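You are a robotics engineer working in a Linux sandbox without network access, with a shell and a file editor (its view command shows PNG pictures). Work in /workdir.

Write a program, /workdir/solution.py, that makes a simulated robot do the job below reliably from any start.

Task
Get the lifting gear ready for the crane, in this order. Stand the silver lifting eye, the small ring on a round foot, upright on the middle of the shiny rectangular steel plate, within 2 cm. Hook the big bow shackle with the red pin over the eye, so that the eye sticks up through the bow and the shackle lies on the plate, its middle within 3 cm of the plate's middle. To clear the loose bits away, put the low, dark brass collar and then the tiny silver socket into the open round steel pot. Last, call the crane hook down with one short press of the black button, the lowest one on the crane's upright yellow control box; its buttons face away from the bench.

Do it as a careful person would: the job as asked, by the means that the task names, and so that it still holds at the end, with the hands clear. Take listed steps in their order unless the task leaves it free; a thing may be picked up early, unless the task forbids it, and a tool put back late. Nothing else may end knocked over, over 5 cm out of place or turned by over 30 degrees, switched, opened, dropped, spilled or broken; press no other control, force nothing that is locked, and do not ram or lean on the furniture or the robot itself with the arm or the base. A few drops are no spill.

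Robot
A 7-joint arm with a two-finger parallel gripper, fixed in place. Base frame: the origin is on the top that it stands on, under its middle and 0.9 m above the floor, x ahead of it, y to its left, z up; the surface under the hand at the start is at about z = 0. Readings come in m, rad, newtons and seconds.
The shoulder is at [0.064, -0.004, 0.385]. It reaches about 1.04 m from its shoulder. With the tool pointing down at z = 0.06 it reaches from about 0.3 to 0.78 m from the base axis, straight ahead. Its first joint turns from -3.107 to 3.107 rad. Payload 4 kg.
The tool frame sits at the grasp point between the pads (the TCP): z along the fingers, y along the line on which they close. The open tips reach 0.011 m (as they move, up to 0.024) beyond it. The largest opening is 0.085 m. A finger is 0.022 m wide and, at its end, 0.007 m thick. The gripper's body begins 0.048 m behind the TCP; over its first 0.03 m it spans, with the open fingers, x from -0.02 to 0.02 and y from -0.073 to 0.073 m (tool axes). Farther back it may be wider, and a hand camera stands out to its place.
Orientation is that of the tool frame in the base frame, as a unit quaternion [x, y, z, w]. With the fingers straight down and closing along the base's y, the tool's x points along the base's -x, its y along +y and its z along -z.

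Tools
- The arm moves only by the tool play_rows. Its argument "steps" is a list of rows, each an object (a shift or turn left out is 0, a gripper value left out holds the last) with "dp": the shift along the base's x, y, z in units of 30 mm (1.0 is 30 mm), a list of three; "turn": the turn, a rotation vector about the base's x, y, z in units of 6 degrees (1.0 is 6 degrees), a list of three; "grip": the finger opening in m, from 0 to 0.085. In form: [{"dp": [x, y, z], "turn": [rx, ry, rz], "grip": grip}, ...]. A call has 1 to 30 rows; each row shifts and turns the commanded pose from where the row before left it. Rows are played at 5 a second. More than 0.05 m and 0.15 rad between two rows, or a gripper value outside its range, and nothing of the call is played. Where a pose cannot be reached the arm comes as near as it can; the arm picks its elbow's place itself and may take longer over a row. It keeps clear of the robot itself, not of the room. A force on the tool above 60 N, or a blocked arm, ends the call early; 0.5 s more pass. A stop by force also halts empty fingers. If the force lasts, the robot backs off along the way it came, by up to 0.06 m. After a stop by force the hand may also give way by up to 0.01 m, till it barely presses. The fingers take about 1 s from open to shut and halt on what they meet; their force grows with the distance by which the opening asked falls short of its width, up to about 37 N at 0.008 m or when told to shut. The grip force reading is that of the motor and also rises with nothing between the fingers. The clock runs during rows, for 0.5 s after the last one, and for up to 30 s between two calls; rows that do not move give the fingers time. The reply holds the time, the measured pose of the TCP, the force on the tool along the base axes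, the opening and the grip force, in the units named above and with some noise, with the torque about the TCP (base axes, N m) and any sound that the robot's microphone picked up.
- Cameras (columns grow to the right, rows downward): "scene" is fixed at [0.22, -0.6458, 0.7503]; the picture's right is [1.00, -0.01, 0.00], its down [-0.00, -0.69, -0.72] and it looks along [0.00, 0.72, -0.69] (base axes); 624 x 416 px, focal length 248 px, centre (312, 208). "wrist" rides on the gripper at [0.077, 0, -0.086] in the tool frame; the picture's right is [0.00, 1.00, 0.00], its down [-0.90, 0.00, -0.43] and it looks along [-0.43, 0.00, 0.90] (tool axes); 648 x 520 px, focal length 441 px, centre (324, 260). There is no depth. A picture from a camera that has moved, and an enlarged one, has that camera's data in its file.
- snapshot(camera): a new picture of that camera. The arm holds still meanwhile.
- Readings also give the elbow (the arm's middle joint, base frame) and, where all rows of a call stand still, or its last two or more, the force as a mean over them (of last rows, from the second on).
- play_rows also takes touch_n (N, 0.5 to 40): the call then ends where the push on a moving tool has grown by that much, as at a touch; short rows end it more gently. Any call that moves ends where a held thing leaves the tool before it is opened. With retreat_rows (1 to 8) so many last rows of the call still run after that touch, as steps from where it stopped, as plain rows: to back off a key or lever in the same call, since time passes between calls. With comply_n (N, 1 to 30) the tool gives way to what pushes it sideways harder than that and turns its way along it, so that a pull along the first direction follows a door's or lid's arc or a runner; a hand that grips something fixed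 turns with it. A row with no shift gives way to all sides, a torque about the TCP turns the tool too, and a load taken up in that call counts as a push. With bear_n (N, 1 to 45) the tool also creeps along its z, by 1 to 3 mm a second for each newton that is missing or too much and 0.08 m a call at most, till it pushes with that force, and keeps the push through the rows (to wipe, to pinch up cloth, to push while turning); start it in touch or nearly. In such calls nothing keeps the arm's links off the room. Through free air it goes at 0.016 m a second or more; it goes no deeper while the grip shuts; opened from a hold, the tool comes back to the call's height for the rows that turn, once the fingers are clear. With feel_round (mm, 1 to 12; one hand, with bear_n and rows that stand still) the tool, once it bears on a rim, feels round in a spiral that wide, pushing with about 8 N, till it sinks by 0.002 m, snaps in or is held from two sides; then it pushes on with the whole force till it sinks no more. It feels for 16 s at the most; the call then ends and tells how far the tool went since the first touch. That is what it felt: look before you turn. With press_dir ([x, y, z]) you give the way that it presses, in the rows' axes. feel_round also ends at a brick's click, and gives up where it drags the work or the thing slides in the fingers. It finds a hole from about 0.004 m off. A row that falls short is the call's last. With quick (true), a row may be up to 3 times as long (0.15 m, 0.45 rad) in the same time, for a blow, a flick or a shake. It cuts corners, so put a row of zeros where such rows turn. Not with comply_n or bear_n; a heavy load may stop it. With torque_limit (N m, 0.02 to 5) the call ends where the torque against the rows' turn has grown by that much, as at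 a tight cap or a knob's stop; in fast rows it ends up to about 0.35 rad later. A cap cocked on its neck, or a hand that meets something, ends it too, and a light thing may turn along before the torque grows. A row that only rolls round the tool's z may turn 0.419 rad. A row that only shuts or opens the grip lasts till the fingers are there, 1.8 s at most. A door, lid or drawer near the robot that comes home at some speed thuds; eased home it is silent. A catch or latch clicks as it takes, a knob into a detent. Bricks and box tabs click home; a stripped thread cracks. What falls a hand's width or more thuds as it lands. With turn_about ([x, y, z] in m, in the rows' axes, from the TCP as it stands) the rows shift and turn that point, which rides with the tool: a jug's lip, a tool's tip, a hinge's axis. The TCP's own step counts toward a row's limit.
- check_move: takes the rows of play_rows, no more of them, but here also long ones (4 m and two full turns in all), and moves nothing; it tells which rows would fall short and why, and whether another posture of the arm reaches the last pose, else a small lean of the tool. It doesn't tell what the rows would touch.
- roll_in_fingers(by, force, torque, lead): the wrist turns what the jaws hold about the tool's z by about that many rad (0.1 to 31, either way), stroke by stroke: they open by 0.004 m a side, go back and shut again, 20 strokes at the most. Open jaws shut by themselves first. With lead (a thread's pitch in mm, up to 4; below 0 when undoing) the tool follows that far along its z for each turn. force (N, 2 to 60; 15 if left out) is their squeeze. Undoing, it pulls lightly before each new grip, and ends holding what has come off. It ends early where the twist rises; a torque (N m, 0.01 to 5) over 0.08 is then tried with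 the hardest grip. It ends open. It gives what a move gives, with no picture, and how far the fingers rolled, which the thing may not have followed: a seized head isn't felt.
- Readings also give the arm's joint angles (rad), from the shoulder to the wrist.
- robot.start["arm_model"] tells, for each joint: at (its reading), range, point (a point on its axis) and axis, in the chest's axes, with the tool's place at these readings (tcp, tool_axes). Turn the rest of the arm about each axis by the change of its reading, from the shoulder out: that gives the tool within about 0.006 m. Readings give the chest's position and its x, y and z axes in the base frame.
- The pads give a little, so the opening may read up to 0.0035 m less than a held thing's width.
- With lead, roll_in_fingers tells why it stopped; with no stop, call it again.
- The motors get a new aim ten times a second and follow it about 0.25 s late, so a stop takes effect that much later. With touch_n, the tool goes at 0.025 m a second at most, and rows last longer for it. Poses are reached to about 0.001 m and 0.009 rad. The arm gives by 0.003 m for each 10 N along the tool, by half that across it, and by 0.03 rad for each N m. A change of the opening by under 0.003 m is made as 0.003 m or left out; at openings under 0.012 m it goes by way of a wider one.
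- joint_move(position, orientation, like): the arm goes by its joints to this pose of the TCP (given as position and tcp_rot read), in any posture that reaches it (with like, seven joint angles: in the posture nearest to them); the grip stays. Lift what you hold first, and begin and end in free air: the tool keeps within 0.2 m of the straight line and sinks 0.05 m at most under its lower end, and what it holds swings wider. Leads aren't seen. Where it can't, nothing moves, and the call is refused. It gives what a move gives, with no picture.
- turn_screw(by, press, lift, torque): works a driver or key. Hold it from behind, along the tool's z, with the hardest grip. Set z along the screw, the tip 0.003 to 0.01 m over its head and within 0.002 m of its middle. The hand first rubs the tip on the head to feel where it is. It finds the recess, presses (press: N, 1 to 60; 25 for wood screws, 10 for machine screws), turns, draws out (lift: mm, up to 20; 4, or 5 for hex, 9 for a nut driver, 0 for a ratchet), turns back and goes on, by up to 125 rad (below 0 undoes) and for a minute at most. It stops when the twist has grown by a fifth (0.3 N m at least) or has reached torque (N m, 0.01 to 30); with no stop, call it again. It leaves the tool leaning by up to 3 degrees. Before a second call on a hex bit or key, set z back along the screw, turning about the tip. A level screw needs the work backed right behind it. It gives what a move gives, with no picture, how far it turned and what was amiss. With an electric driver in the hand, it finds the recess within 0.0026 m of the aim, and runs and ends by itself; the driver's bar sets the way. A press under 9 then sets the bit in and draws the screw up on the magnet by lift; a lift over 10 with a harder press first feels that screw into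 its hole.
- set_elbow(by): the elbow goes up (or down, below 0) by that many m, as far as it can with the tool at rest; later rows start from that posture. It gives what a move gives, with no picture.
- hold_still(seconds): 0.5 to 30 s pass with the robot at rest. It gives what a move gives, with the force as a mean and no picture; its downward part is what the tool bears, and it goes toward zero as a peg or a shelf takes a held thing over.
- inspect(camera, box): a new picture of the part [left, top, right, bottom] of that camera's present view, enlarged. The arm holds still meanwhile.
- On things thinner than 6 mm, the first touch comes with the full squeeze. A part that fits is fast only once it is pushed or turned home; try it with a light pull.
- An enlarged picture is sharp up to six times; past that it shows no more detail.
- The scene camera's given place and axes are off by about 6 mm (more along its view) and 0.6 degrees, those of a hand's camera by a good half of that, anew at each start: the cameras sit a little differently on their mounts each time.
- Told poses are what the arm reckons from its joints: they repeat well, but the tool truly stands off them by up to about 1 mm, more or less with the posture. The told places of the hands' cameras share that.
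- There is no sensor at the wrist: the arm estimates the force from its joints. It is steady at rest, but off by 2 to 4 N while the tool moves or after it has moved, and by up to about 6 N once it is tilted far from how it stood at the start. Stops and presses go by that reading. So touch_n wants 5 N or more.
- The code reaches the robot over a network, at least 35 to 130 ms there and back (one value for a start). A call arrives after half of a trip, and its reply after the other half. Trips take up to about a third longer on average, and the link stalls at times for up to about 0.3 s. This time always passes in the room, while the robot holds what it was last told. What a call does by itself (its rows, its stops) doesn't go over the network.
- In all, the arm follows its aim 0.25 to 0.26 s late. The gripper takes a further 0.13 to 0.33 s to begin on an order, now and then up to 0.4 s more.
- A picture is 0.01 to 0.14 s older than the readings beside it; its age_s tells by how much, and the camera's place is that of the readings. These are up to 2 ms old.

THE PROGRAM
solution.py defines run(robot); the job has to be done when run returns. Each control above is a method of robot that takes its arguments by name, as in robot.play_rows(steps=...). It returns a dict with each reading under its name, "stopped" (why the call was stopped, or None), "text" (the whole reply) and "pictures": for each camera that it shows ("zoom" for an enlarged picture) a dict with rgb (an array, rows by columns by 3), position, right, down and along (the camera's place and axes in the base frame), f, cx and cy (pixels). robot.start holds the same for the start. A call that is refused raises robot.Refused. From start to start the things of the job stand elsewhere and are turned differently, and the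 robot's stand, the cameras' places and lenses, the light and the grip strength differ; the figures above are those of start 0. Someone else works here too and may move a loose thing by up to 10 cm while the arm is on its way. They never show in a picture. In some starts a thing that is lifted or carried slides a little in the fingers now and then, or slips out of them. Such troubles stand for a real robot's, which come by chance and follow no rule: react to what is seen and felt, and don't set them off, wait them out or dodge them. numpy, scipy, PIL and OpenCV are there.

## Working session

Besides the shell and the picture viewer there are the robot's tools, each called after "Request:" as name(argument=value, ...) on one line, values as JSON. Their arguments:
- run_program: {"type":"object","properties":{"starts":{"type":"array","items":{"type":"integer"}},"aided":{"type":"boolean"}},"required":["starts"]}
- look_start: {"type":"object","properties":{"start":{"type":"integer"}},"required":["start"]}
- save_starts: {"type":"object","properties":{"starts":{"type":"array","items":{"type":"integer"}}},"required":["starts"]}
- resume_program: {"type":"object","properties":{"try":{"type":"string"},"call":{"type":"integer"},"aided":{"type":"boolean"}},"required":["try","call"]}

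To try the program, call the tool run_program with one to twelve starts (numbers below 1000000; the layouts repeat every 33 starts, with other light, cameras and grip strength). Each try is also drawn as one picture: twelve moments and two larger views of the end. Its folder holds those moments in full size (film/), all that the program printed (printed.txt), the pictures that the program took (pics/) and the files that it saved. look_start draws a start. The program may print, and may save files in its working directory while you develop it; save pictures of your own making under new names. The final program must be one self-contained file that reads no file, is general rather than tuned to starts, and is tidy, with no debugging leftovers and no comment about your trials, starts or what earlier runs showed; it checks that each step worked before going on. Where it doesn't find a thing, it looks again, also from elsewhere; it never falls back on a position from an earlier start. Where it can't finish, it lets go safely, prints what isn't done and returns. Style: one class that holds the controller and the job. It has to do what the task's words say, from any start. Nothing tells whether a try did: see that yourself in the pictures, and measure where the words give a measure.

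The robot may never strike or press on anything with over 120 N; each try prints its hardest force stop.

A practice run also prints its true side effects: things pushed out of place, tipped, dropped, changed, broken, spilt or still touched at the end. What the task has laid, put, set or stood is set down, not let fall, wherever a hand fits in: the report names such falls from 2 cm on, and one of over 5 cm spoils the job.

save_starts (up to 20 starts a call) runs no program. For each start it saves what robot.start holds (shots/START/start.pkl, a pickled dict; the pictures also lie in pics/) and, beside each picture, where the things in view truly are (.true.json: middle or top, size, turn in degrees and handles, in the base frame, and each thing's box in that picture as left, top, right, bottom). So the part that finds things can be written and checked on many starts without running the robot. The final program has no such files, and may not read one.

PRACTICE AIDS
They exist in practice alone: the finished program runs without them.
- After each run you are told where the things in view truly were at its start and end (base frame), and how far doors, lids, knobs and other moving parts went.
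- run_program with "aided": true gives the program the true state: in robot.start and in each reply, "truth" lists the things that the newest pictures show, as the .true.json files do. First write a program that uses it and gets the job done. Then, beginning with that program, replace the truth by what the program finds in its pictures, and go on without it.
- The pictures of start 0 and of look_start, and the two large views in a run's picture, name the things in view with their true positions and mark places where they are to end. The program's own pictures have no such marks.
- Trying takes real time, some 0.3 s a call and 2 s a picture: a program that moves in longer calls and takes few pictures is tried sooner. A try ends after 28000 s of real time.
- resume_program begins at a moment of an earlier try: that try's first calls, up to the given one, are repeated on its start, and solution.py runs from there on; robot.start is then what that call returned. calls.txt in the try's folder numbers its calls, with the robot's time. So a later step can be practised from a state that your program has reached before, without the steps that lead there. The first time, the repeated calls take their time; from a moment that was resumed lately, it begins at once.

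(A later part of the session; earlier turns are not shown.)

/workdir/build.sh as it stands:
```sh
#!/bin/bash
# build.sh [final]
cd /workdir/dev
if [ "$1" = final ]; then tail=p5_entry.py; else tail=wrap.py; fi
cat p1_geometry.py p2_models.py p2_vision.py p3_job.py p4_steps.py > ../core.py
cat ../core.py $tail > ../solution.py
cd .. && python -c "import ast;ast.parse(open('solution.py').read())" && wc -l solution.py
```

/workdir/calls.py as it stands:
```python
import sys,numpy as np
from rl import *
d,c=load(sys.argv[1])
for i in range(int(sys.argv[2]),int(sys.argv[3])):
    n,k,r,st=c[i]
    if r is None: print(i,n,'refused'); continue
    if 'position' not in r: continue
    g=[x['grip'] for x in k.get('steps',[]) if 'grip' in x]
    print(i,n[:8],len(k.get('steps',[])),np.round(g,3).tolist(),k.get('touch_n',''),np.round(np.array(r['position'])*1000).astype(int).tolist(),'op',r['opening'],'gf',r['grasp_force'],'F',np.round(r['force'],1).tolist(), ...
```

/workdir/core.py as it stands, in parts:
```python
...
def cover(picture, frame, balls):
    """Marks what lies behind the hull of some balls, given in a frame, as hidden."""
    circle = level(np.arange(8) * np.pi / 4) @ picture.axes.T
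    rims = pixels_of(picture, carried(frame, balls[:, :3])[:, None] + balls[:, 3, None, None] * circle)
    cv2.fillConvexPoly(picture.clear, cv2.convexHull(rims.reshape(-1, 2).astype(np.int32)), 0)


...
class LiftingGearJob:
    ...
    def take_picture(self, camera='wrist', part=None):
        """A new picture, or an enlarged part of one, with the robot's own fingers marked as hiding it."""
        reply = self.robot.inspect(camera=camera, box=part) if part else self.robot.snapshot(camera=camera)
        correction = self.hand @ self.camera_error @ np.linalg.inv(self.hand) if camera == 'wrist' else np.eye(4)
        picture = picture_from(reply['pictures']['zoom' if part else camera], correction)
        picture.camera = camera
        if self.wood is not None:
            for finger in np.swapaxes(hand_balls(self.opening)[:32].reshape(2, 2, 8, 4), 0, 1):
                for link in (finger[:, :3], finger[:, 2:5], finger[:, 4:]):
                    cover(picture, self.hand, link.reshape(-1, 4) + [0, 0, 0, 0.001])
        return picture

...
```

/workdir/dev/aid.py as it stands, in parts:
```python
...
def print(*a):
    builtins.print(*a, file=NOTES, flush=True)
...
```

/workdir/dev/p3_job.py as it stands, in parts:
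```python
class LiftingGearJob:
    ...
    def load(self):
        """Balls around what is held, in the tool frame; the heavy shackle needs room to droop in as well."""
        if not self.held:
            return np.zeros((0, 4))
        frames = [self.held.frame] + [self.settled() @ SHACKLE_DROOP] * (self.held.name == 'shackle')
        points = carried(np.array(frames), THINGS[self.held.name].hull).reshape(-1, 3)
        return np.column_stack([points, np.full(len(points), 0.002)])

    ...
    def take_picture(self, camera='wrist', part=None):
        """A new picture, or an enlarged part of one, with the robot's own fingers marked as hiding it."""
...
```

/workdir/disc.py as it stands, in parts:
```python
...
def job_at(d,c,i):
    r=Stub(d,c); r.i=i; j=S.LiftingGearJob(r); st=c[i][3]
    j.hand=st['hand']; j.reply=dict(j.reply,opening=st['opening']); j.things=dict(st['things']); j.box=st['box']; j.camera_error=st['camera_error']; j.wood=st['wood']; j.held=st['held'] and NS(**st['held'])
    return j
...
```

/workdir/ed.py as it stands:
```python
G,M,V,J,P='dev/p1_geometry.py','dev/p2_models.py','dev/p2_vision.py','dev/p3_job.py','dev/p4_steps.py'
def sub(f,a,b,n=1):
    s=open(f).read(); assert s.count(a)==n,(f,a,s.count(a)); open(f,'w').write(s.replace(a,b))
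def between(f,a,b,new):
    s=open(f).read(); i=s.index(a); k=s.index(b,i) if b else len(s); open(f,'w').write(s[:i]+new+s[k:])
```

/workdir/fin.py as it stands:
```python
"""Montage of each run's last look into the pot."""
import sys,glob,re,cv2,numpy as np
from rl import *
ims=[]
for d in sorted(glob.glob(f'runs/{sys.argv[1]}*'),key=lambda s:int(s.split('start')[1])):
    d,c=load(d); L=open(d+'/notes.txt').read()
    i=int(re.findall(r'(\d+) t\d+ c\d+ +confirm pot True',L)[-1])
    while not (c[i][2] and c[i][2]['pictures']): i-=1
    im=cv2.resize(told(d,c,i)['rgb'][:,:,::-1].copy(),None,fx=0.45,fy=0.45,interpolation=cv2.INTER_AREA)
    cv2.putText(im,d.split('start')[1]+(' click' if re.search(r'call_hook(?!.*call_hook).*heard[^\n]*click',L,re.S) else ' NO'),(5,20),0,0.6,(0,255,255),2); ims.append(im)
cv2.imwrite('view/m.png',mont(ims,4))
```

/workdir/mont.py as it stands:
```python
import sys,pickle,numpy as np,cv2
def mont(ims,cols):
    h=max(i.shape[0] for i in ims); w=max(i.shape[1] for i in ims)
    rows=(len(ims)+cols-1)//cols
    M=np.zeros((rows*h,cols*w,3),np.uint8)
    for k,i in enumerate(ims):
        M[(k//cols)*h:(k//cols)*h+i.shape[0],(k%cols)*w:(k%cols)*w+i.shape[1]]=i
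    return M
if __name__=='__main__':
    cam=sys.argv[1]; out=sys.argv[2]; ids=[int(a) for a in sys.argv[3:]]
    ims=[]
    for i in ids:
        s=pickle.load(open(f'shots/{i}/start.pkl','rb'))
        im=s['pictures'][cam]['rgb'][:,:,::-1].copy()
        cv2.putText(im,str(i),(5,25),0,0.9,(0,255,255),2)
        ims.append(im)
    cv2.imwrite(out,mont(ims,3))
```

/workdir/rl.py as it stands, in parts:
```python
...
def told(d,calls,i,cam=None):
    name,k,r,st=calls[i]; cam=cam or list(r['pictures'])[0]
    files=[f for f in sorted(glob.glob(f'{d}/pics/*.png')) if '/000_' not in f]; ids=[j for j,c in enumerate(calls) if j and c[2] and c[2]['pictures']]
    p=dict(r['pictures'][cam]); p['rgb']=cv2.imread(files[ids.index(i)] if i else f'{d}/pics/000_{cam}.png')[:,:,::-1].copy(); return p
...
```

```bash
cd /workdir && awk '$1>=158 && $1<=268' runs/027_start2021/notes.txt | grep -v "False" | cut -c1-150 | head -60; python calls.py runs/027_start2021 202 207 | cut -c1-250; echo; awk '$1>=133 && $1<=175' runs/027_start3/notes.txt | grep -v "False" | cut -c1-150; python calls.py runs/027_start3 147 152 | cut -c1-250; python - <<'E'
import pickle
print(pickle.load(open('/workdir/runs/027_start3/log.pkl','rb'))[149][2]['stopped'])
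print(pickle.load(open('/workdir/runs/027_start2021/log.pkl','rb'))[204][2]['stopped'])
E
```

```text
158 t235 c33 stopped stopped in row 3: the held thing left the tool; th [2.0, 1.2, 0.1]
158 t236 c33 SETBACK the socket slipped out of the fingers
158 t236 c33 recover
160 t239 c33 put_in_pot socket
160 t239 c33 look_at pot
163 t245 c33   confirm pot True 0.94/0.94   err [2, 0, 0] yaw 0 tilt 0/0
163 t245 c34 trace socket
168 t245 c37 seek ['socket']
171 t251 c39   confirm socket True 0.80  leak 0.01 err [228, 326, -5] yaw 0 tilt 90/0
171 t251 c39 put_in_pot socket
171 t251 c39 look_at pot
174 t255 c39   confirm pot True 0.93/0.93   err [2, 0, 0] yaw 0 tilt 0/0
174 t255 c39 look_at socket
177 t258 c40   confirm socket True 0.77/0.77   err [229, 327, -5] yaw 0 tilt 90/0
177 t258 c41   plan plan_grasp [0.01, -0.18, -0.0, 3.97]
177 t258 c41 grasp socket
178 t261 c41   plan plan_grasp [0.01, -0.18, -0.0, 3.36]
181 t267 c42   confirm socket True 0.51/0.58   err [222, 327, -5] yaw 0 tilt 90/0
182 t268 c42   plan plan_grasp [0.0, -0.19, -0.0, 3.95]
185 t270 c43   confirm socket True 0.59/0.59   err [222, 327, -5] yaw 0 tilt 90/0
189 t273 c43   confirm socket True 0.50/0.51/0.40/0.38/0.56/0.50/0.37   err [222, 326, -3] yaw 0 tilt 80/0
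190 t275 c44   plan plan_grasp [0.0, -0.17, -0.01, 3.81]
193 t277 c44   confirm socket True 0.60/0.69   err [222, 328, -5] yaw 0 tilt 90/0
194 t278 c45   plan plan_grasp [0.01, -0.19, -0.0, 3.78]
197 t280 c45   confirm socket True 0.63/0.63   err [222, 327, -5] yaw 0 tilt 90/0
201 t283 c46   confirm socket True 0.49/0.51/0.46/0.39/0.61/0.48/0.35   err [222, 327, -4] yaw 0 tilt 83/0
204 t288 c46 stopped stopped in row 4: the force on the tool changed by [-0.6, 0.4, 2.2]
204 t290 c46 let_go
206 t293 c46 SETBACK what was taken for the socket is fixed
206 t293 c46 recover
207 t294 c46 put_in_pot socket
207 t294 c46 look_at pot
210 t300 c46   confirm pot True 0.94/0.94   err [2, 0, 0] yaw 0 tilt 0/0
210 t300 c46 trace socket
213 t300 c49   confirm socket True 0.43/0.58/0.59/0.52/0.50/0.45  leak 0.04 err [287, 225, 1] yaw 0 tilt 117/0
213 t300 c49 seek ['socket']
213 t300 c49 put_in_pot socket
213 t300 c49 look_at pot
216 t305 c49   confirm pot True 0.94/0.94   err [2, 0, 0] yaw 0 tilt 0/0
216 t305 c49 look_at socket
219 t307 c52 seek ['socket']
229 t318 c59   confirm socket True 0.42/0.68/0.41/0.43/0.64/0.35  leak 0.11 err [139, 239, -2] yaw 0 tilt 101/0
234 t324 c61 seek ['socket']
245 t336 c68   confirm socket True 0.71  leak 0.00 err [3, -1, 0] yaw 0 tilt 0/0
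248 t342 c68   confirm socket True 0.75/0.75   err [2, -2, 0] yaw 0 tilt 0/0
248 t342 c69   plan plan_grasp [0.11, 0.01, -0.0, 0.2]
248 t342 c69 grasp socket
249 t344 c70   plan plan_grasp [0.09, 0.01, 0.0, 0.45]
252 t347 c70   confirm socket True 0.70/0.70   err [2, -1, 0] yaw 0 tilt 0/0
256 t350 c70   confirm socket True 0.69/0.69   err [2, -1, 0] yaw 0 tilt 0/0
260 t358 c70   load socket  [0, 1, 42] err [1, -1, 0] yaw 0 tilt 0/1 op 0.0168
260 t358 c70 bring pot
260 t358 c72   plan plan_release [-0.03, 0.37, 0.15, 0.01, 0.01, 0.04]
261 t365 c72   load socket  [0, 1, 42] err [3, 0, 2] yaw 0 tilt 22/21 op 0.0168
263 t365 c72   confirm pot True 0.88/0.88   err [2, -1, 0] yaw 0 tilt 0/0
265 t367 c72 stopped stopped in row 15: the force on the tool changed b [1.2, 0.4, 1.9]
265 t371 c72 let_go
267 t372 c72 MOVED socket [868, -43, 41] [848, -37, 14] -83.0 90
268 t376 c72 look_at pot socket
202 play_row 6 [] 10 [693, 62, 28] op 0.0447 gf 0.2 F [-0.4, 0.8, 1.4]  
203 play_row 1 [0.0]  [693, 62, 28] op 0.0296 gf 29.4 F [-1.1, 0.4, 2.6]  
204 play_row 10 [] 25 [693, 62, 28] op 0.0296 gf 30.0 F [-0.6, 0.4, 2.2] stopped in row 4: the force on the tool  
205 play_row 1 [0.05]  [693, 62, 28] op 0.0499 gf 0.1 F [0.6, 0.8, 1.2]  
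206 play_row 6 []  [685, 75, 122] op 0.0499 gf 0.0 F [0.6, 1.2, 0.6]  

135 t213 c31   confirm pot True 0.74/0.93   err [2, -2, 0] yaw 0 tilt 0/0
135 t213 c31 look_at socket
138 t216 c31   confirm socket True 0.86/0.86   err [41, 349, -5] yaw 0 tilt 90/0
138 t216 c32   plan plan_grasp [-0.01, 0.34, 0.0, 3.25]
138 t216 c32 grasp socket
139 t218 c33   plan plan_grasp [-0.01, 0.34, 0.0, 3.14]
142 t220 c33   confirm socket True 0.68/0.68   err [41, 350, -5] yaw 0 tilt 90/0
146 t223 c33   confirm socket True 0.54/0.53/0.43/0.46/0.49/0.46/0.44   err [41, 350, -5] yaw 0 tilt 90/0
149 t228 c33 stopped stopped in row 5: the force on the tool changed by [-3.1, 0.0, -0.2]
149 t229 c33 let_go
151 t232 c33 SETBACK what was taken for the socket is fixed
151 t232 c33 recover
152 t234 c33 put_in_pot socket
152 t234 c33 look_at pot
155 t237 c34   confirm pot True 0.93/0.93   err [2, -2, 0] yaw 0 tilt 0/0
155 t237 c34 trace socket
158 t237 c36   confirm socket True 0.61  leak 0.00 err [1, -2, 0] yaw 0 tilt 0/0
158 t237 c36 seek ['socket']
158 t237 c36 put_in_pot socket
158 t237 c36 look_at pot
161 t241 c36   confirm pot True 0.93/0.93   err [2, -2, 0] yaw 0 tilt 0/0
161 t241 c36 look_at socket
164 t243 c37   confirm socket True 0.76/0.76   err [1, -2, 0] yaw 0 tilt 0/0
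164 t243 c37   plan plan_grasp [-0.92, 0.03, -0.0, 0.06]
164 t243 c37 grasp socket
165 t246 c38   plan plan_grasp [-0.89, 0.03, 0.0, 0.48]
168 t248 c38   confirm socket True 0.62/0.62   err [1, -2, 0] yaw 0 tilt 0/0
172 t251 c38   confirm socket True 0.60/0.60   err [1, -2, 0] yaw 0 tilt 0/0
147 play_row 5 [] 10 [692, 10, 27] op 0.044 gf 0.7 F [-7.5, -0.4, 3.5]  
148 play_row 1 [0.0]  [692, 10, 26] op 0.028 gf 39.0 F [-8.0, 1.0, 5.2]  
149 play_row 10 [] 25 [692, 10, 26] op 0.028 gf 39.1 F [-3.1, 0.0, -0.2] stopped in row 5: the force on the tool  
150 play_row 1 [0.048]  [692, 10, 27] op 0.048 gf 0.1 F [-0.5, 0.4, -0.7]  
151 play_row 6 []  [685, 10, 120] op 0.048 gf 0.0 F [-0.8, 0.6, -0.4]  
stopped in row 5: the force on the tool changed by as much as was asked; the commanded pose now lies on the row's line, as far along as the tool got
stopped in row 4: the force on the tool changed by as much as was asked; the commanded pose now lies on the row's line, as far along as the tool got
```

```bash
cd /workdir && python rl.py 027_start2021 211 213 229
```

```text
(no output)
```

View /workdir/view/m.png

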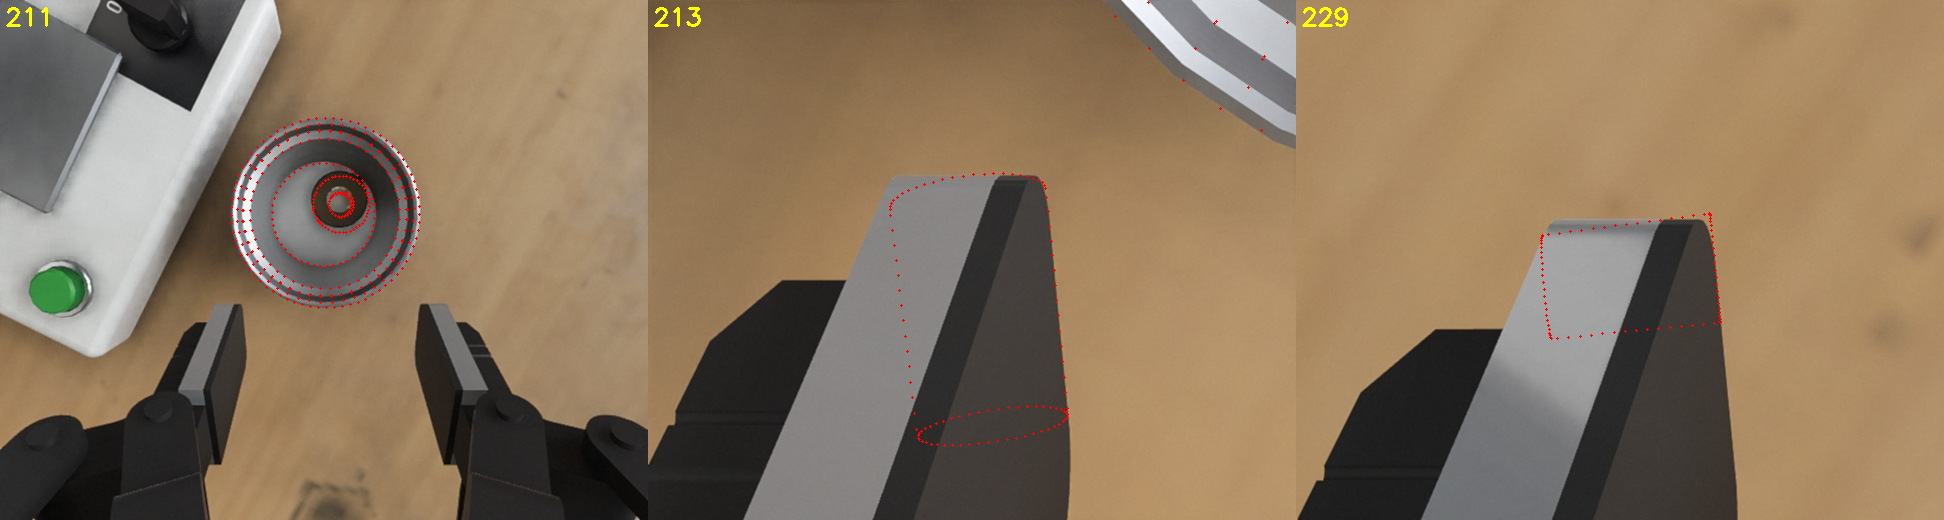

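```bash
cd /workdir && cat > fm.py <<'E'
import sys,rl,disc,cv2,numpy as np,core as S
from mont import mont
ims=[]
for run,i in [('027_start2021',211),('027_start2021',213),('027_start2021',229),('027_start2021',255),('027_start2021',256),('027_start3',161)]:
    d,c=rl.load(run)
    while not c[i][2].get('pictures'): i-=1
    j=disc.job_at(d,c,i); p=j.take_picture(); im=rl.told(d,c,i)['rgb'][:,:,::-1].copy()
    cs,_=cv2.findContours(1-p.clear,cv2.RETR_LIST,cv2.CHAIN_APPROX_NONE); cv2.drawContours(im,cs,-1,(0,255,0),1)
    cv2.putText(im,'%d %.3f'%(i,j.opening),(5,25),0,0.8,(0,255,255),2); ims.append(cv2.resize(im,None,fx=.75,fy=.75,interpolation=cv2.INTER_AREA))
cv2.imwrite('view/m.png',mont(ims,3))
E
python fm.py
```

```text
(no output)
```

View /workdir/view/m.png

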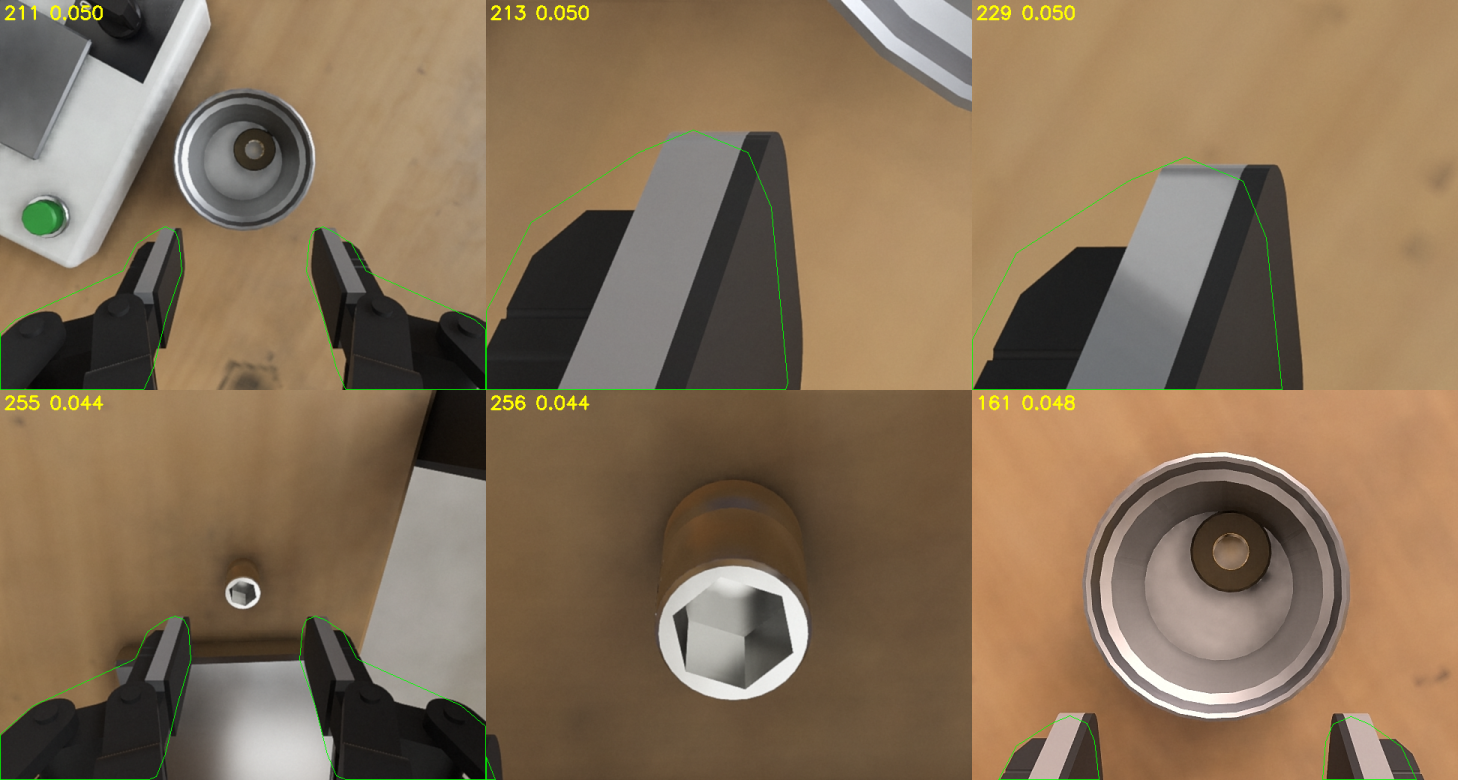

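```bash
cd /workdir && python - <<'E'
from ed import *
sub(J,"cover(picture, self.hand, link.reshape(-1, 4) + [0, 0, 0, 0.001])","cover(picture, self.hand, link.reshape(-1, 4) + [0, 0, 0, 0.001 if self.held else 0.003])")
E
./build.sh; awk 'length>120' core.py | wc -l; export OMP_NUM_THREADS=1 OPENBLAS_NUM_THREADS=1; python fm.py; cat an.py
```

```text
1722 solution.py
0
"""Prints the unusual lines of the runs' notes."""
import sys,re,glob
for d in sorted(sum([glob.glob(f'runs/{a}*') for a in sys.argv[1:]],[]),key=lambda s:(s.split('_')[0],int(s.split('start')[1]))):
    L=open(d+'/notes.txt').read().split('\n'); out=[]
    for l in L:
        m=re.search(r'err \[(.*?)\]',l); big=m and max(abs(int(x)) for x in m.group(1).split(','))>4
        if re.search(r'SETBACK|NO PLAN|TRAVEL|REFUSED|Error|seek ..\w+..$|draw_out|put_aside|hidden|END',l) or ('MOVED' in l and not re.search(r'(collar|socket).*, (1\d|2\d)\] ',l.split(']',1)[-1] and l) ) or ('stopped' in l and 'changed by' not in l) or ('False' in l and not big) or ('False' not in l and big):
            out.append(re.sub(r' c\d+ +',' ',l).replace('np.','').replace('True_','T').strip()[:130])
    print('==',d[5:]); 
    if len(out)>26: out=out[:22]+['...%d more'%(len(out)-25)]+out[-3:]
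    print('\n'.join(out))
```

Request:
run_program(starts=[2101,2102,2103,2104,2105,2106,2107,2108,2109,2110,2111,2112], aided=true)

```text
start 2101: the program ran to its end; ended at 347 s after 232 calls; force stops 0; side effects: none; picture: runs/028_start2101/film.png
truly, at the start (base frame, m): lifting eye middle [0.523, -0.056, 0.031], turned 156.0 degrees; jig plate middle [0.37, -0.2, 0.01], turned 160.0 degrees; big bow shackle middle [0.317, -0.001, 0.014], turned -90.0 degrees; brass collar middle [0.753, -0.079, 0.01], turned -76.0 degrees; oil pot middle [0.818, -0.242, 0.04], turned 175.0 degrees; socket middle [0.804, -0.143, 0.014], turned 96.0 degrees; crane hoist down button middle [0.558, -0.494, 0.16], slid to -0.0 (shut 0.0, open 0.005); crane hoist up button middle [0.558, -0.494, 0.23], slid to -0.0 (shut 0.0, open 0.005); crane emergency stop middle [0.558, -0.52, 0.31], slid to 0.0 (shut 0.0, open 0.012)
truly, at the end (base frame, m): lifting eye middle [0.378, -0.205, 0.051], turned 161.0 degrees; jig plate middle [0.37, -0.2, 0.01], turned 160.0 degrees; big bow shackle middle [0.387, -0.209, 0.034], turned 160.0 degrees; brass collar middle [0.837, -0.239, 0.016], turned 166.0 degrees; oil pot middle [0.821, -0.242, 0.04], turned 175.0 degrees; crane hoist down button middle [0.558, -0.494, 0.16], slid to -0.0 (shut 0.0, open 0.005); crane hoist up button middle [0.558, -0.494, 0.23], slid to -0.0 (shut 0.0, open 0.005); crane emergency stop middle [0.558, -0.52, 0.31], slid to 0.0 (shut 0.0, open 0.012)
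truly, parts that move: crane hoist down button slides from 0 (shut) to 5 (open) mm: -0 at the start, -0 to -0 on the way, -0 at the end; crane hoist up button slides from 0 (shut) to 5 (open) mm: -0 at the start, -0 to -0 on the way, -0 at the end; crane emergency stop slides from 0 (shut) to 12 (open) mm: 0 at the start, 0 to 0 on the way, 0 at the end; dot marker mark button slides from 0 (shut) to 5 (open) mm: -0 at the start, -0 to -0 on the way, -0 at the end; dot marker stylus slides from 0 (shut) to 58 (open) mm: 0 at the start, 0 to 0 on the way, 0 at the end; dot marker power switch turns from 0 (shut) to 90 (open) degrees: 0 at the start, 0 to 0 on the way, 0 at the end; demagnetiser power switch turns from 0 (shut) to 90 (open) degrees: 90 at the start, 90 to 90 on the way, 90 at the end

start 2102: the program ran to its end; ended at 279 s after 187 calls; force stops 0; side effects: none; picture: runs/028_start2102/film.png
truly, at the start (base frame, m): lifting eye middle [0.542, -0.129, 0.031], turned 13.0 degrees; jig plate middle [0.379, -0.281, 0.01], turned -49.0 degrees; big bow shackle middle [0.342, 0.008, 0.014], turned -90.0 degrees; brass collar middle [0.708, -0.342, 0.01], turned -67.0 degrees; oil pot middle [0.842, -0.329, 0.04], turned -80.0 degrees; socket middle [0.56, -0.22, 0.014], turned 134.0 degrees
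truly, at the end (base frame, m): lifting eye middle [0.38, -0.283, 0.051], turned -48.0 degrees; jig plate middle [0.379, -0.281, 0.01], turned -49.0 degrees; big bow shackle middle [0.371, -0.275, 0.034], turned -48.0 degrees; oil pot middle [0.845, -0.334, 0.04], turned -78.0 degrees; crane hoist up button middle [0.558, -0.494, 0.23], slid to -0.0 (shut 0.0, open 0.005); crane emergency stop middle [0.558, -0.52, 0.31], slid to 0.0 (shut 0.0, open 0.012)
truly, parts that move: dot marker mark button slides from 0 (shut) to 5 (open) mm: -0 at the start, -0 to -0 on the way, -0 at the end; crane emergency stop slides from 0 (shut) to 12 (open) mm: 0 at the start, 0 to 0 on the way, 0 at the end; dot marker power switch turns from 0 (shut) to 90 (open) degrees: 0 at the start, 0 to 0 on the way, 0 at the end; demagnetiser power switch turns from 0 (shut) to 90 (open) degrees: 90 at the start, 90 to 90 on the way, 90 at the end; dot marker stylus slides from 0 (shut) to 58 (open) mm: 0 at the start, 0 to 0 on the way, 0 at the end; crane hoist down button slides from 0 (shut) to 5 (open) mm: -0 at the start, -0 to -0 on the way, -0 at the end; crane hoist up button slides from 0 (shut) to 5 (open) mm: -0 at the start, -0 to -0 on the way, -0 at the end

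start 2103: the program ran to its end; ended at 247 s after 166 calls; force stops 0; side effects: none; picture: runs/028_start2103/film.png
truly, at the start (base frame, m): lifting eye middle [0.455, 0.007, 0.031], turned 39.0 degrees; jig plate middle [0.369, -0.264, 0.01], turned 117.0 degrees; big bow shackle middle [0.32, 0.0, 0.014], turned -90.0 degrees; brass collar middle [0.645, 0.087, 0.01], turned -38.0 degrees; oil pot middle [0.687, -0.266, 0.04], turned -139.0 degrees; socket middle [0.816, -0.291, 0.014], turned -73.0 degrees; crane hoist down button middle [0.558, -0.494, 0.16], slid to -0.0 (shut 0.0, open 0.005); micrometer middle [0.498, 0.135, 0.008], turned -3.0 degrees; dot marker mark button middle [0.745, 0.005, 0.059], slid to -0.0 (shut 0.0, open 0.005); dot marker stylus middle [0.83, 0.07, 0.174], slid to 0.0 (shut 0.0, open 0.058)
truly, at the end (base frame, m): lifting eye middle [0.368, -0.266, 0.051], turned 122.0 degrees; jig plate middle [0.369, -0.264, 0.01], turned 117.0 degrees; big bow shackle middle [0.361, -0.255, 0.034], turned -57.0 degrees; crane hoist down button middle [0.558, -0.494, 0.16], slid to -0.0 (shut 0.0, open 0.005); crane emergency stop middle [0.558, -0.52, 0.31], slid to 0.0 (shut 0.0, open 0.012)
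truly, parts that move: crane hoist down button slides from 0 (shut) to 5 (open) mm: -0 at the start, -0 to -0 on the way, -0 at the end; dot marker mark button slides from 0 (shut) to 5 (open) mm: -0 at the start, -0 to -0 on the way, -0 at the end; dot marker stylus slides from 0 (shut) to 58 (open) mm: 0 at the start, 0 to 0 on the way, 0 at the end; crane emergency stop slides from 0 (shut) to 12 (open) mm: 0 at the start, 0 to 0 on the way, 0 at the end; crane hoist up button slides from 0 (shut) to 5 (open) mm: -0 at the start, -0 to -0 on the way, -0 at the end; dot marker power switch turns from 0 (shut) to 90 (open) degrees: 0 at the start, 0 to 0 on the way, 0 at the end

start 2104: the program ran to its end; ended at 261 s after 170 calls; force stops 0; side effects: none; picture: runs/028_start2104/film.png
truly, at the start (base frame, m): lifting eye middle [0.44, 0.081, 0.031], turned 40.0 degrees; jig plate middle [0.423, -0.324, 0.01], turned 157.0 degrees; big bow shackle middle [0.497, -0.067, 0.014], turned -90.0 degrees; brass collar middle [0.612, 0.15, 0.01], turned 25.0 degrees; oil pot middle [0.759, -0.143, 0.04], turned 145.0 degrees; socket middle [0.392, -0.049, 0.014], turned -18.0 degrees; crane hoist down button middle [0.558, -0.494, 0.16], slid to -0.0 (shut 0.0, open 0.005); micrometer middle [0.498, 0.195, 0.008], turned -3.0 degrees; paste tin middle [0.57, 0.28, 0.035], turned -3.0 degrees; wire brush middle [0.25, 0.3, 0.02], turned 0.0 degrees
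truly, at the end (base frame, m): lifting eye middle [0.423, -0.323, 0.051], turned -25.0 degrees; jig plate middle [0.423, -0.324, 0.01], turned 157.0 degrees; big bow shackle middle [0.435, -0.329, 0.034], turned 156.0 degrees; oil pot middle [0.76, -0.143, 0.04], turned 145.0 degrees; crane hoist down button middle [0.558, -0.494, 0.16], slid to -0.0 (shut 0.0, open 0.005); crane hoist up button middle [0.558, -0.494, 0.23], slid to -0.0 (shut 0.0, open 0.005); crane emergency stop middle [0.558, -0.52, 0.31], slid to 0.0 (shut 0.0, open 0.012)
truly, parts that move: crane hoist down button slides from 0 (shut) to 5 (open) mm: -0 at the start, -0 to -0 on the way, -0 at the end; dot marker mark button slides from 0 (shut) to 5 (open) mm: -0 at the start, -0 to -0 on the way, -0 at the end; dot marker stylus slides from 0 (shut) to 58 (open) mm: 0 at the start, 0 to 0 on the way, 0 at the end; crane emergency stop slides from 0 (shut) to 12 (open) mm: 0 at the start, 0 to 0 on the way, 0 at the end; crane hoist up button slides from 0 (shut) to 5 (open) mm: -0 at the start, -0 to -0 on the way, -0 at the end; dot marker power switch turns from 0 (shut) to 90 (open) degrees: 0 at the start, 0 to 0 on the way, 0 at the end

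start 2105: the program ran to its end; ended at 260 s after 164 calls; force stops 0; side effects: none; picture: runs/028_start2105/film.png
truly, at the start (base frame, m): lifting eye middle [0.33, -0.336, 0.031], turned -73.0 degrees; jig plate middle [0.015, -0.418, 0.01], turned 132.0 degrees; big bow shackle middle [0.1, -0.244, 0.014], turned -135.0 degrees; brass collar middle [0.253, -0.563, 0.01], turned -135.0 degrees; oil pot middle [0.274, -0.677, 0.04], turned 73.0 degrees; socket middle [0.356, -0.761, 0.014], turned 70.0 degrees
truly, at the end (base frame, m): lifting eye middle [0.021, -0.422, 0.051], turned -49.0 degrees; jig plate middle [0.015, -0.418, 0.01], turned 132.0 degrees; big bow shackle middle [0.027, -0.429, 0.035], turned 132.0 degrees; oil pot middle [0.276, -0.675, 0.04], turned 71.0 degrees; crane hoist up button middle [0.117, -0.743, 0.23], slid to -0.0 (shut 0.0, open 0.005); crane emergency stop middle [0.098, -0.762, 0.31], slid to 0.0 (shut 0.0, open 0.012)
truly, parts that move: crane emergency stop slides from 0 (shut) to 12 (open) mm: 0 at the start, 0 to 0 on the way, 0 at the end; dot marker mark button slides from 0 (shut) to 5 (open) mm: -0 at the start, -0 to -0 on the way, -0 at the end; dot marker stylus slides from 0 (shut) to 58 (open) mm: 0 at the start, 0 to 0 on the way, 0 at the end; dot marker power switch turns from 0 (shut) to 90 (open) degrees: 0 at the start, 0 to 0 on the way, 0 at the end; crane hoist down button slides from 0 (shut) to 5 (open) mm: -0 at the start, -0 to -0 on the way, -0 at the end; crane hoist up button slides from 0 (shut) to 5 (open) mm: -0 at the start, -0 to -0 on the way, -0 at the end

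start 2106: the program ran to its end; ended at 284 s after 171 calls; force stops 0; side effects: none; picture: runs/028_start2106/film.png
truly, at the start (base frame, m): lifting eye middle [0.559, 0.15, 0.031], turned 90.0 degrees; jig plate middle [0.308, -0.118, 0.01], turned 170.0 degrees; big bow shackle middle [0.408, 0.125, 0.014], turned -90.0 degrees; brass collar middle [0.599, 0.014, 0.01], turned -26.0 degrees; oil pot middle [0.884, -0.146, 0.04], turned 80.0 degrees; socket middle [0.742, -0.186, 0.014], turned 150.0 degrees; crane hoist down button middle [0.458, -0.294, 0.16], slid to -0.0 (shut 0.0, open 0.005); crane hoist up button middle [0.458, -0.294, 0.23], slid to -0.0 (shut 0.0, open 0.005); crane emergency stop middle [0.458, -0.32, 0.31], slid to 0.0 (shut 0.0, open 0.012)
truly, at the end (base frame, m): lifting eye middle [0.31, -0.121, 0.051], turned -7.0 degrees; jig plate middle [0.308, -0.118, 0.01], turned 170.0 degrees; big bow shackle middle [0.299, -0.121, 0.036], turned -6.0 degrees; crane hoist down button middle [0.458, -0.294, 0.16], slid to -0.0 (shut 0.0, open 0.005); crane hoist up button middle [0.458, -0.294, 0.23], slid to -0.0 (shut 0.0, open 0.005); crane emergency stop middle [0.458, -0.32, 0.31], slid to 0.0 (shut 0.0, open 0.012)
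truly, parts that move: crane hoist down button slides from 0 (shut) to 5 (open) mm: -0 at the start, -0 to -0 on the way, -0 at the end; crane hoist up button slides from 0 (shut) to 5 (open) mm: -0 at the start, -0 to -0 on the way, -0 at the end; crane emergency stop slides from 0 (shut) to 12 (open) mm: 0 at the start, 0 to 0 on the way, 0 at the end; dot marker mark button slides from 0 (shut) to 5 (open) mm: -0 at the start, -0 to -0 on the way, -0 at the end; dot marker power switch turns from 0 (shut) to 90 (open) degrees: 0 at the start, 0 to 0 on the way, 0 at the end; main bench gauge drawer slides from 0 (shut) to 400 (open) mm: 0 at the start, 0 to 0 on the way, 0 at the end

start 2107: the program ran to its end; ended at 267 s after 193 calls; force stops 0; side effects: none; picture: runs/028_start2107/film.png
truly, at the start (base frame, m): lifting eye middle [0.448, -0.063, 0.031], turned -92.0 degrees; jig plate middle [0.278, -0.22, 0.01], turned -154.0 degrees; big bow shackle middle [0.312, 0.062, 0.014], turned -90.0 degrees; brass collar middle [0.778, -0.11, 0.01], turned 87.0 degrees; oil pot middle [0.632, -0.174, 0.04], turned 90.0 degrees; socket middle [0.624, -0.028, 0.014], turned 41.0 degrees; crane hoist down button middle [0.608, -0.444, 0.16], slid to -0.0 (shut 0.0, open 0.005); crane emergency stop middle [0.608, -0.47, 0.31], slid to 0.0 (shut 0.0, open 0.012); crane hoist up button middle [0.608, -0.444, 0.23], slid to -0.0 (shut 0.0, open 0.005)
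truly, at the end (base frame, m): lifting eye middle [0.282, -0.218, 0.051], turned -156.0 degrees; jig plate middle [0.278, -0.22, 0.01], turned -154.0 degrees; big bow shackle middle [0.293, -0.212, 0.034], turned -155.0 degrees; oil pot middle [0.632, -0.177, 0.04], turned 88.0 degrees; crane hoist down button middle [0.608, -0.444, 0.16], slid to -0.0 (shut 0.0, open 0.005); crane hoist up button middle [0.608, -0.444, 0.23], slid to -0.0 (shut 0.0, open 0.005); crane emergency stop middle [0.608, -0.47, 0.31], slid to 0.0 (shut 0.0, open 0.012)
truly, parts that move: crane hoist down button slides from 0 (shut) to 5 (open) mm: -0 at the start, -0 to -0 on the way, -0 at the end; crane emergency stop slides from 0 (shut) to 12 (open) mm: 0 at the start, 0 to 0 on the way, 0 at the end; crane hoist up button slides from 0 (shut) to 5 (open) mm: -0 at the start, -0 to -0 on the way, -0 at the end; dot marker mark button slides from 0 (shut) to 5 (open) mm: -0 at the start, -0 to -0 on the way, -0 at the end; dot marker stylus slides from 0 (shut) to 58 (open) mm: 0 at the start, 0 to 0 on the way, 0 at the end; dot marker power switch turns from 0 (shut) to 90 (open) degrees: 0 at the start, 0 to 0 on the way, 0 at the end; main bench gauge drawer slides from 0 (shut) to 400 (open) mm: 0 at the start, 0 to 0 on the way, 0 at the end

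start 2108: the program ran to its end; ended at 238 s after 159 calls; force stops 0; side effects: none; picture: runs/028_start2108/film.png
truly, at the start (base frame, m): lifting eye middle [0.496, 0.054, 0.031], turned -132.0 degrees; jig plate middle [0.196, -0.256, 0.01], turned 17.0 degrees; big bow shackle middle [0.434, -0.171, 0.014], turned -90.0 degrees; brass collar middle [0.536, 0.142, 0.01], turned 95.0 degrees; oil pot middle [0.637, -0.161, 0.04], turned 20.0 degrees; socket middle [0.668, -0.298, 0.014], turned -66.0 degrees; crane hoist down button middle [0.508, -0.444, 0.16], slid to -0.0 (shut 0.0, open 0.005); crane emergency stop middle [0.508, -0.47, 0.31], slid to 0.0 (shut 0.0, open 0.012); crane hoist up button middle [0.508, -0.444, 0.23], slid to -0.0 (shut 0.0, open 0.005)
truly, at the end (base frame, m): lifting eye middle [0.195, -0.258, 0.051], turned 17.0 degrees; jig plate middle [0.196, -0.256, 0.01], turned 17.0 degrees; big bow shackle middle [0.206, -0.254, 0.035], turned -161.0 degrees; oil pot middle [0.638, -0.16, 0.04], turned 20.0 degrees; crane hoist down button middle [0.508, -0.444, 0.16], slid to -0.0 (shut 0.0, open 0.005); crane hoist up button middle [0.508, -0.444, 0.23], slid to -0.0 (shut 0.0, open 0.005); crane emergency stop middle [0.508, -0.47, 0.31], slid to 0.0 (shut 0.0, open 0.012)
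truly, parts that move: crane hoist down button slides from 0 (shut) to 5 (open) mm: -0 at the start, -0 to -0 on the way, -0 at the end; crane emergency stop slides from 0 (shut) to 12 (open) mm: 0 at the start, 0 to 0 on the way, 0 at the end; crane hoist up button slides from 0 (shut) to 5 (open) mm: -0 at the start, -0 to -0 on the way, -0 at the end; dot marker mark button slides from 0 (shut) to 5 (open) mm: -0 at the start, -0 to -0 on the way, -0 at the end; dot marker power switch turns from 0 (shut) to 90 (open) degrees: 0 at the start, 0 to 0 on the way, 0 at the end; main bench gauge drawer slides from 0 (shut) to 400 (open) mm: 0 at the start, 0 to 0 on the way, 0 at the end

start 2109: the program ran to its end; ended at 309 s after 187 calls; force stops 0; side effects: none; picture: runs/028_start2109/film.png
truly, at the start (base frame, m): lifting eye middle [0.05, 0.639, 0.031], turned 180.0 degrees; jig plate middle [0.339, 0.318, 0.01], turned -81.0 degrees; big bow shackle middle [0.079, 0.399, 0.014], turned 0.0 degrees; brass collar middle [0.092, 0.769, 0.01], turned -115.0 degrees; oil pot middle [0.221, 0.751, 0.04], turned -54.0 degrees; socket middle [0.148, 0.525, 0.014], turned -152.0 degrees; micrometer middle [-0.094, 0.607, 0.008], turned 87.0 degrees; paste tin middle [-0.28, 0.57, 0.035], turned 87.0 degrees
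truly, at the end (base frame, m): lifting eye middle [0.339, 0.316, 0.051], turned 100.0 degrees; jig plate middle [0.339, 0.318, 0.01], turned -81.0 degrees; big bow shackle middle [0.34, 0.304, 0.034], turned 99.0 degrees; oil pot middle [0.217, 0.75, 0.04], turned -51.0 degrees; crane hoist up button middle [0.494, 0.558, 0.23], slid to -0.0 (shut 0.0, open 0.005); crane emergency stop middle [0.52, 0.558, 0.31], slid to 0.0 (shut 0.0, open 0.012)
truly, parts that move: crane hoist down button slides from 0 (shut) to 5 (open) mm: -0 at the start, -0 to -0 on the way, -0 at the end; crane emergency stop slides from 0 (shut) to 12 (open) mm: 0 at the start, 0 to 0 on the way, 0 at the end; crane hoist up button slides from 0 (shut) to 5 (open) mm: -0 at the start, -0 to -0 on the way, -0 at the end; dot marker mark button slides from 0 (shut) to 5 (open) mm: -0 at the start, -0 to -0 on the way, -0 at the end; dot marker power switch turns from 0 (shut) to 90 (open) degrees: 0 at the start, 0 to 0 on the way, 0 at the end

start 2110: the program ran to its end; ended at 256 s after 169 calls; force stops 0; side effects: none; picture: runs/028_start2110/film.png
truly, at the start (base frame, m): lifting eye middle [0.312, -0.449, 0.031], turned -148.0 degrees; jig plate middle [0.157, -0.543, 0.01], turned -39.0 degrees; big bow shackle middle [0.097, -0.232, 0.014], turned -135.0 degrees; brass collar middle [0.467, -0.544, 0.01], turned 81.0 degrees; oil pot middle [0.598, -0.692, 0.04], turned 24.0 degrees; micrometer middle [0.437, -0.338, 0.008], turned -48.0 degrees
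truly, at the end (base frame, m): lifting eye middle [0.158, -0.543, 0.051], turned 140.0 degrees; jig plate middle [0.157, -0.543, 0.01], turned -39.0 degrees; big bow shackle middle [0.15, -0.537, 0.035], turned -39.0 degrees; oil pot middle [0.602, -0.696, 0.04], turned 25.0 degrees; crane hoist up button middle [0.117, -0.743, 0.23], slid to -0.0 (shut 0.0, open 0.005); crane emergency stop middle [0.098, -0.762, 0.31], slid to 0.0 (shut 0.0, open 0.012)
truly, parts that move: crane emergency stop slides from 0 (shut) to 12 (open) mm: 0 at the start, 0 to 0 on the way, 0 at the end; dot marker mark button slides from 0 (shut) to 5 (open) mm: -0 at the start, -0 to -0 on the way, -0 at the end; dot marker stylus slides from 0 (shut) to 58 (open) mm: 0 at the start, 0 to 0 on the way, 0 at the end; dot marker power switch turns from 0 (shut) to 90 (open) degrees: 0 at the start, 0 to 0 on the way, 0 at the end; crane hoist down button slides from 0 (shut) to 5 (open) mm: -0 at the start, -0 to -0 on the way, -0 at the end; crane hoist up button slides from 0 (shut) to 5 (open) mm: -0 at the start, -0 to -0 on the way, -0 at the end

start 2111: the program ran to its end; ended at 288 s after 176 calls; force stops 0; side effects: none; picture: runs/028_start2111/film.png
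truly, at the start (base frame, m): lifting eye middle [0.067, 0.415, 0.031], turned -55.0 degrees; jig plate middle [0.295, 0.321, 0.01], turned -46.0 degrees; brass collar middle [0.075, 0.53, 0.01], turned 164.0 degrees; oil pot middle [0.232, 0.757, 0.04], turned 173.0 degrees; socket middle [0.387, 0.639, 0.014], turned -4.0 degrees
truly, at the end (base frame, m): lifting eye middle [0.297, 0.32, 0.051], turned -46.0 degrees; jig plate middle [0.295, 0.321, 0.01], turned -46.0 degrees; big bow shackle middle [0.288, 0.329, 0.034], turned -46.0 degrees; oil pot middle [0.232, 0.755, 0.04], turned 174.0 degrees; crane hoist down button middle [0.493, 0.558, 0.16], slid to -0.0 (shut 0.0, open 0.005); crane hoist up button middle [0.493, 0.558, 0.23], slid to -0.0 (shut 0.0, open 0.005); crane emergency stop middle [0.519, 0.558, 0.31], slid to 0.0 (shut 0.0, open 0.012)
truly, parts that move: crane emergency stop slides from 0 (shut) to 12 (open) mm: 0 at the start, 0 to 0 on the way, 0 at the end; crane hoist down button slides from 0 (shut) to 5 (open) mm: -0 at the start, -0 to -0 on the way, -0 at the end; crane hoist up button slides from 0 (shut) to 5 (open) mm: -0 at the start, -0 to -0 on the way, -0 at the end; dot marker power switch turns from 0 (shut) to 90 (open) degrees: 0 at the start, 0 to 0 on the way, 0 at the end; dot marker mark button slides from 0 (shut) to 5 (open) mm: -0 at the start, -0 to -0 on the way, -0 at the end

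start 2112: the program ran to its end; ended at 269 s after 174 calls; force stops 0; side effects: none; picture: runs/028_start2112/film.png
truly, at the start (base frame, m): lifting eye middle [0.4, 0.403, 0.031], turned 78.0 degrees; jig plate middle [0.386, 0.151, 0.01], turned -49.0 degrees; big bow shackle middle [0.164, 0.246, 0.014], turned -45.0 degrees; brass collar middle [0.492, 0.349, 0.01], turned 125.0 degrees; oil pot middle [0.58, 0.512, 0.04], turned 130.0 degrees; socket middle [0.57, 0.114, 0.014], turned 60.0 degrees; crane emergency stop middle [0.762, 0.098, 0.31], slid to 0.0 (shut 0.0, open 0.012)
truly, at the end (base frame, m): lifting eye middle [0.387, 0.15, 0.051], turned 131.0 degrees; jig plate middle [0.386, 0.151, 0.01], turned -49.0 degrees; big bow shackle middle [0.378, 0.16, 0.034], turned -49.0 degrees; oil pot middle [0.58, 0.512, 0.04], turned 130.0 degrees; crane hoist up button middle [0.743, 0.116, 0.23], slid to -0.0 (shut 0.0, open 0.005); crane emergency stop middle [0.762, 0.098, 0.31], slid to 0.0 (shut 0.0, open 0.012)
truly, parts that move: crane emergency stop slides from 0 (shut) to 12 (open) mm: 0 at the start, 0 to 0 on the way, 0 at the end; crane hoist down button slides from 0 (shut) to 5 (open) mm: -0 at the start, -0 to -0 on the way, -0 at the end; crane hoist up button slides from 0 (shut) to 5 (open) mm: -0 at the start, -0 to -0 on the way, -0 at the end; dot marker mark button slides from 0 (shut) to 5 (open) mm: -0 at the start, -0 to -0 on the way, -0 at the end; dot marker stylus slides from 0 (shut) to 58 (open) mm: 0 at the start, 0 to 0 on the way, 0 at the end; main bench gauge drawer slides from 0 (shut) to 400 (open) mm: 0 at the start, 0 to 0 on the way, 0 at the end; main bench drill drawer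 slides from 0 (shut) to 400 (open) mm: 0 at the start, 0 to 0 on the way, 0 at the end; dot marker power switch turns from 0 (shut) to 90 (open) degrees: 0 at the start, 0 to 0 on the way, 0 at the end
```

```bash
cd /workdir && export OMP_NUM_THREADS=1 OPENBLAS_NUM_THREADS=1 && python an.py 028 | grep -v "END \[T, T, T, T, True, True\]" | cut -c1-120; grep -c "END \[np.True_, np.True_, np.True_, np.True_, True, True\]" runs/028*/notes.txt | tr '\n' ' '; python fin.py 028
```

```text
== 028_start2101
6 t10 box scene True 0.59 [549, -497, 0] 0.1 err [-9, -3, 0]
61 t103 stopped stopped in row 4: the held thing left the tool; th [-0.4, 0.5, -1.1]
61 t104 SETBACK the shackle slipped out of the fingers
63 t107 seek ['shackle']
115 t180 stopped stopped in row 11: the held thing left the tool; t [0.6, 1.9, -1.3]
115 t182 SETBACK the collar slipped out of the fingers
121 t188 seek ['collar']
171 t256 stopped stopped in row 4: the held thing left the tool; th [-1.2, -0.5, 0.0]
171 t258 SETBACK the socket slipped out of the fingers
180 t262 seek ['socket']
== 028_start2102
92 t152 stopped stopped in row 10: the force on the tool changed b [-0.9, 0.6, -10.9]
174 t256 confirm socket True 0.23/0.55/0.58/0.47/0.54/0.51/0.36   err [8, -2, -18] yaw 0 tilt 0/16
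== 028_start2103
6 t8 box scene True 0.68 [548, -493, 0] 0.1 err [-10, 1, 0]
35 t50 MOVED lifting eye [455, 7, 31] [513, 7, 31] 37.0 0
== 028_start2104
6 t8 box scene True 0.56 [566, -495, 0] 0.4 err [8, -1, 0]
62 t99 stopped stopped in row 11: the held thing left the tool; t [1.0, 0.5, 1.0]
62 t101 SETBACK the shackle slipped out of the fingers
64 t104 seek ['shackle']
145 t219 load socket  [-1, 0, 42] err [0, -1, 5] yaw 0 tilt 1/2 op 0.0197
== 028_start2105
== 028_start2106
6 t4 box scene True 0.54 [448, -300, 0] 0.0 err [-10, -6, 0]
89 t146 stopped stopped in row 10: the force on the tool changed b [-1.6, -1.5, -10.6]
== 028_start2107
6 t8 box scene True 0.50 [617, -434, 0] -0.0 err [9, 10, 0]
134 t189 SETBACK the fingers missed the socket
142 t196 confirm socket False 0.52/0.58/0.52/0.35/0.54/0.44  leak 0.00 err [1, 2, 0] yaw 0 tilt 0/0
144 t196 seek ['socket']
147 t200 confirm socket False 0.53/0.54/0.42/0.45/0.55/0.35  leak 0.00 err [1, 2, 0] yaw 0 tilt 0/0
== 028_start2108
80 t130 stopped stopped in row 10: the force on the tool changed b [1.0, -0.4, -11.2]
== 028_start2109
6 t9 box scene True 0.81 [502, 586, 0] 90.0 err [28, -8, 0]
13 t20 confirm plate False 0.77  leak 0.04 err [-1, 1, 0] yaw -0 tilt 0/0
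70 t116 NO PLAN plan_grasp
70 t116 draw_out_shackle
70 t116 plan draw_out_shackle [0.11, -0.07, 0.38]
== 028_start2110
6 t9 box scene False 0.14 [30, -1118, 0] -82.7 err None
== 028_start2111
6 t10 box scene True 0.79 [499, 550, 0] 89.5 err [-8, -6, 0]
59 t96 NO PLAN plan_grasp
59 t96 draw_out_shackle
59 t96 plan draw_out_shackle [0.09, 0.05, 0.1]
157 t254 MOVED socket [236, 773, 41] [239, 763, 34] 17.0 85
163 t262 confirm socket True 0.42/0.57/0.46/0.49/0.42/0.54   err [2, 3, -17] yaw 0 tilt 96/85
== 028_start2112
6 t7 box scene True 0.65 [720, 90, 0] 45.4 err [-35, -2, 0]
51 t82 NO PLAN plan_grasp
51 t82 draw_out_shackle
51 t82 plan draw_out_shackle [0.0, 0.03, -0.33]
148 t225 stopped stopped in row 15: the force on the tool changed b [0.0, -0.7, 0.4]
runs/028_start2101/notes.txt:1 runs/028_start2102/notes.txt:1 runs/028_start2103/notes.txt:1 runs/028_start2104/notes.txt:1 runs/028_start2105/notes.txt:1 runs/028_start2106/notes.txt:1 runs/028_start2107/notes.txt:1 runs/028_start2108/notes.txt:1 runs/028_start2109/notes.txt:1 runs/028_start2110/notes.txt:1 runs/028_start2111/notes.txt:1 runs/028_start2112/notes.txt:1 
```

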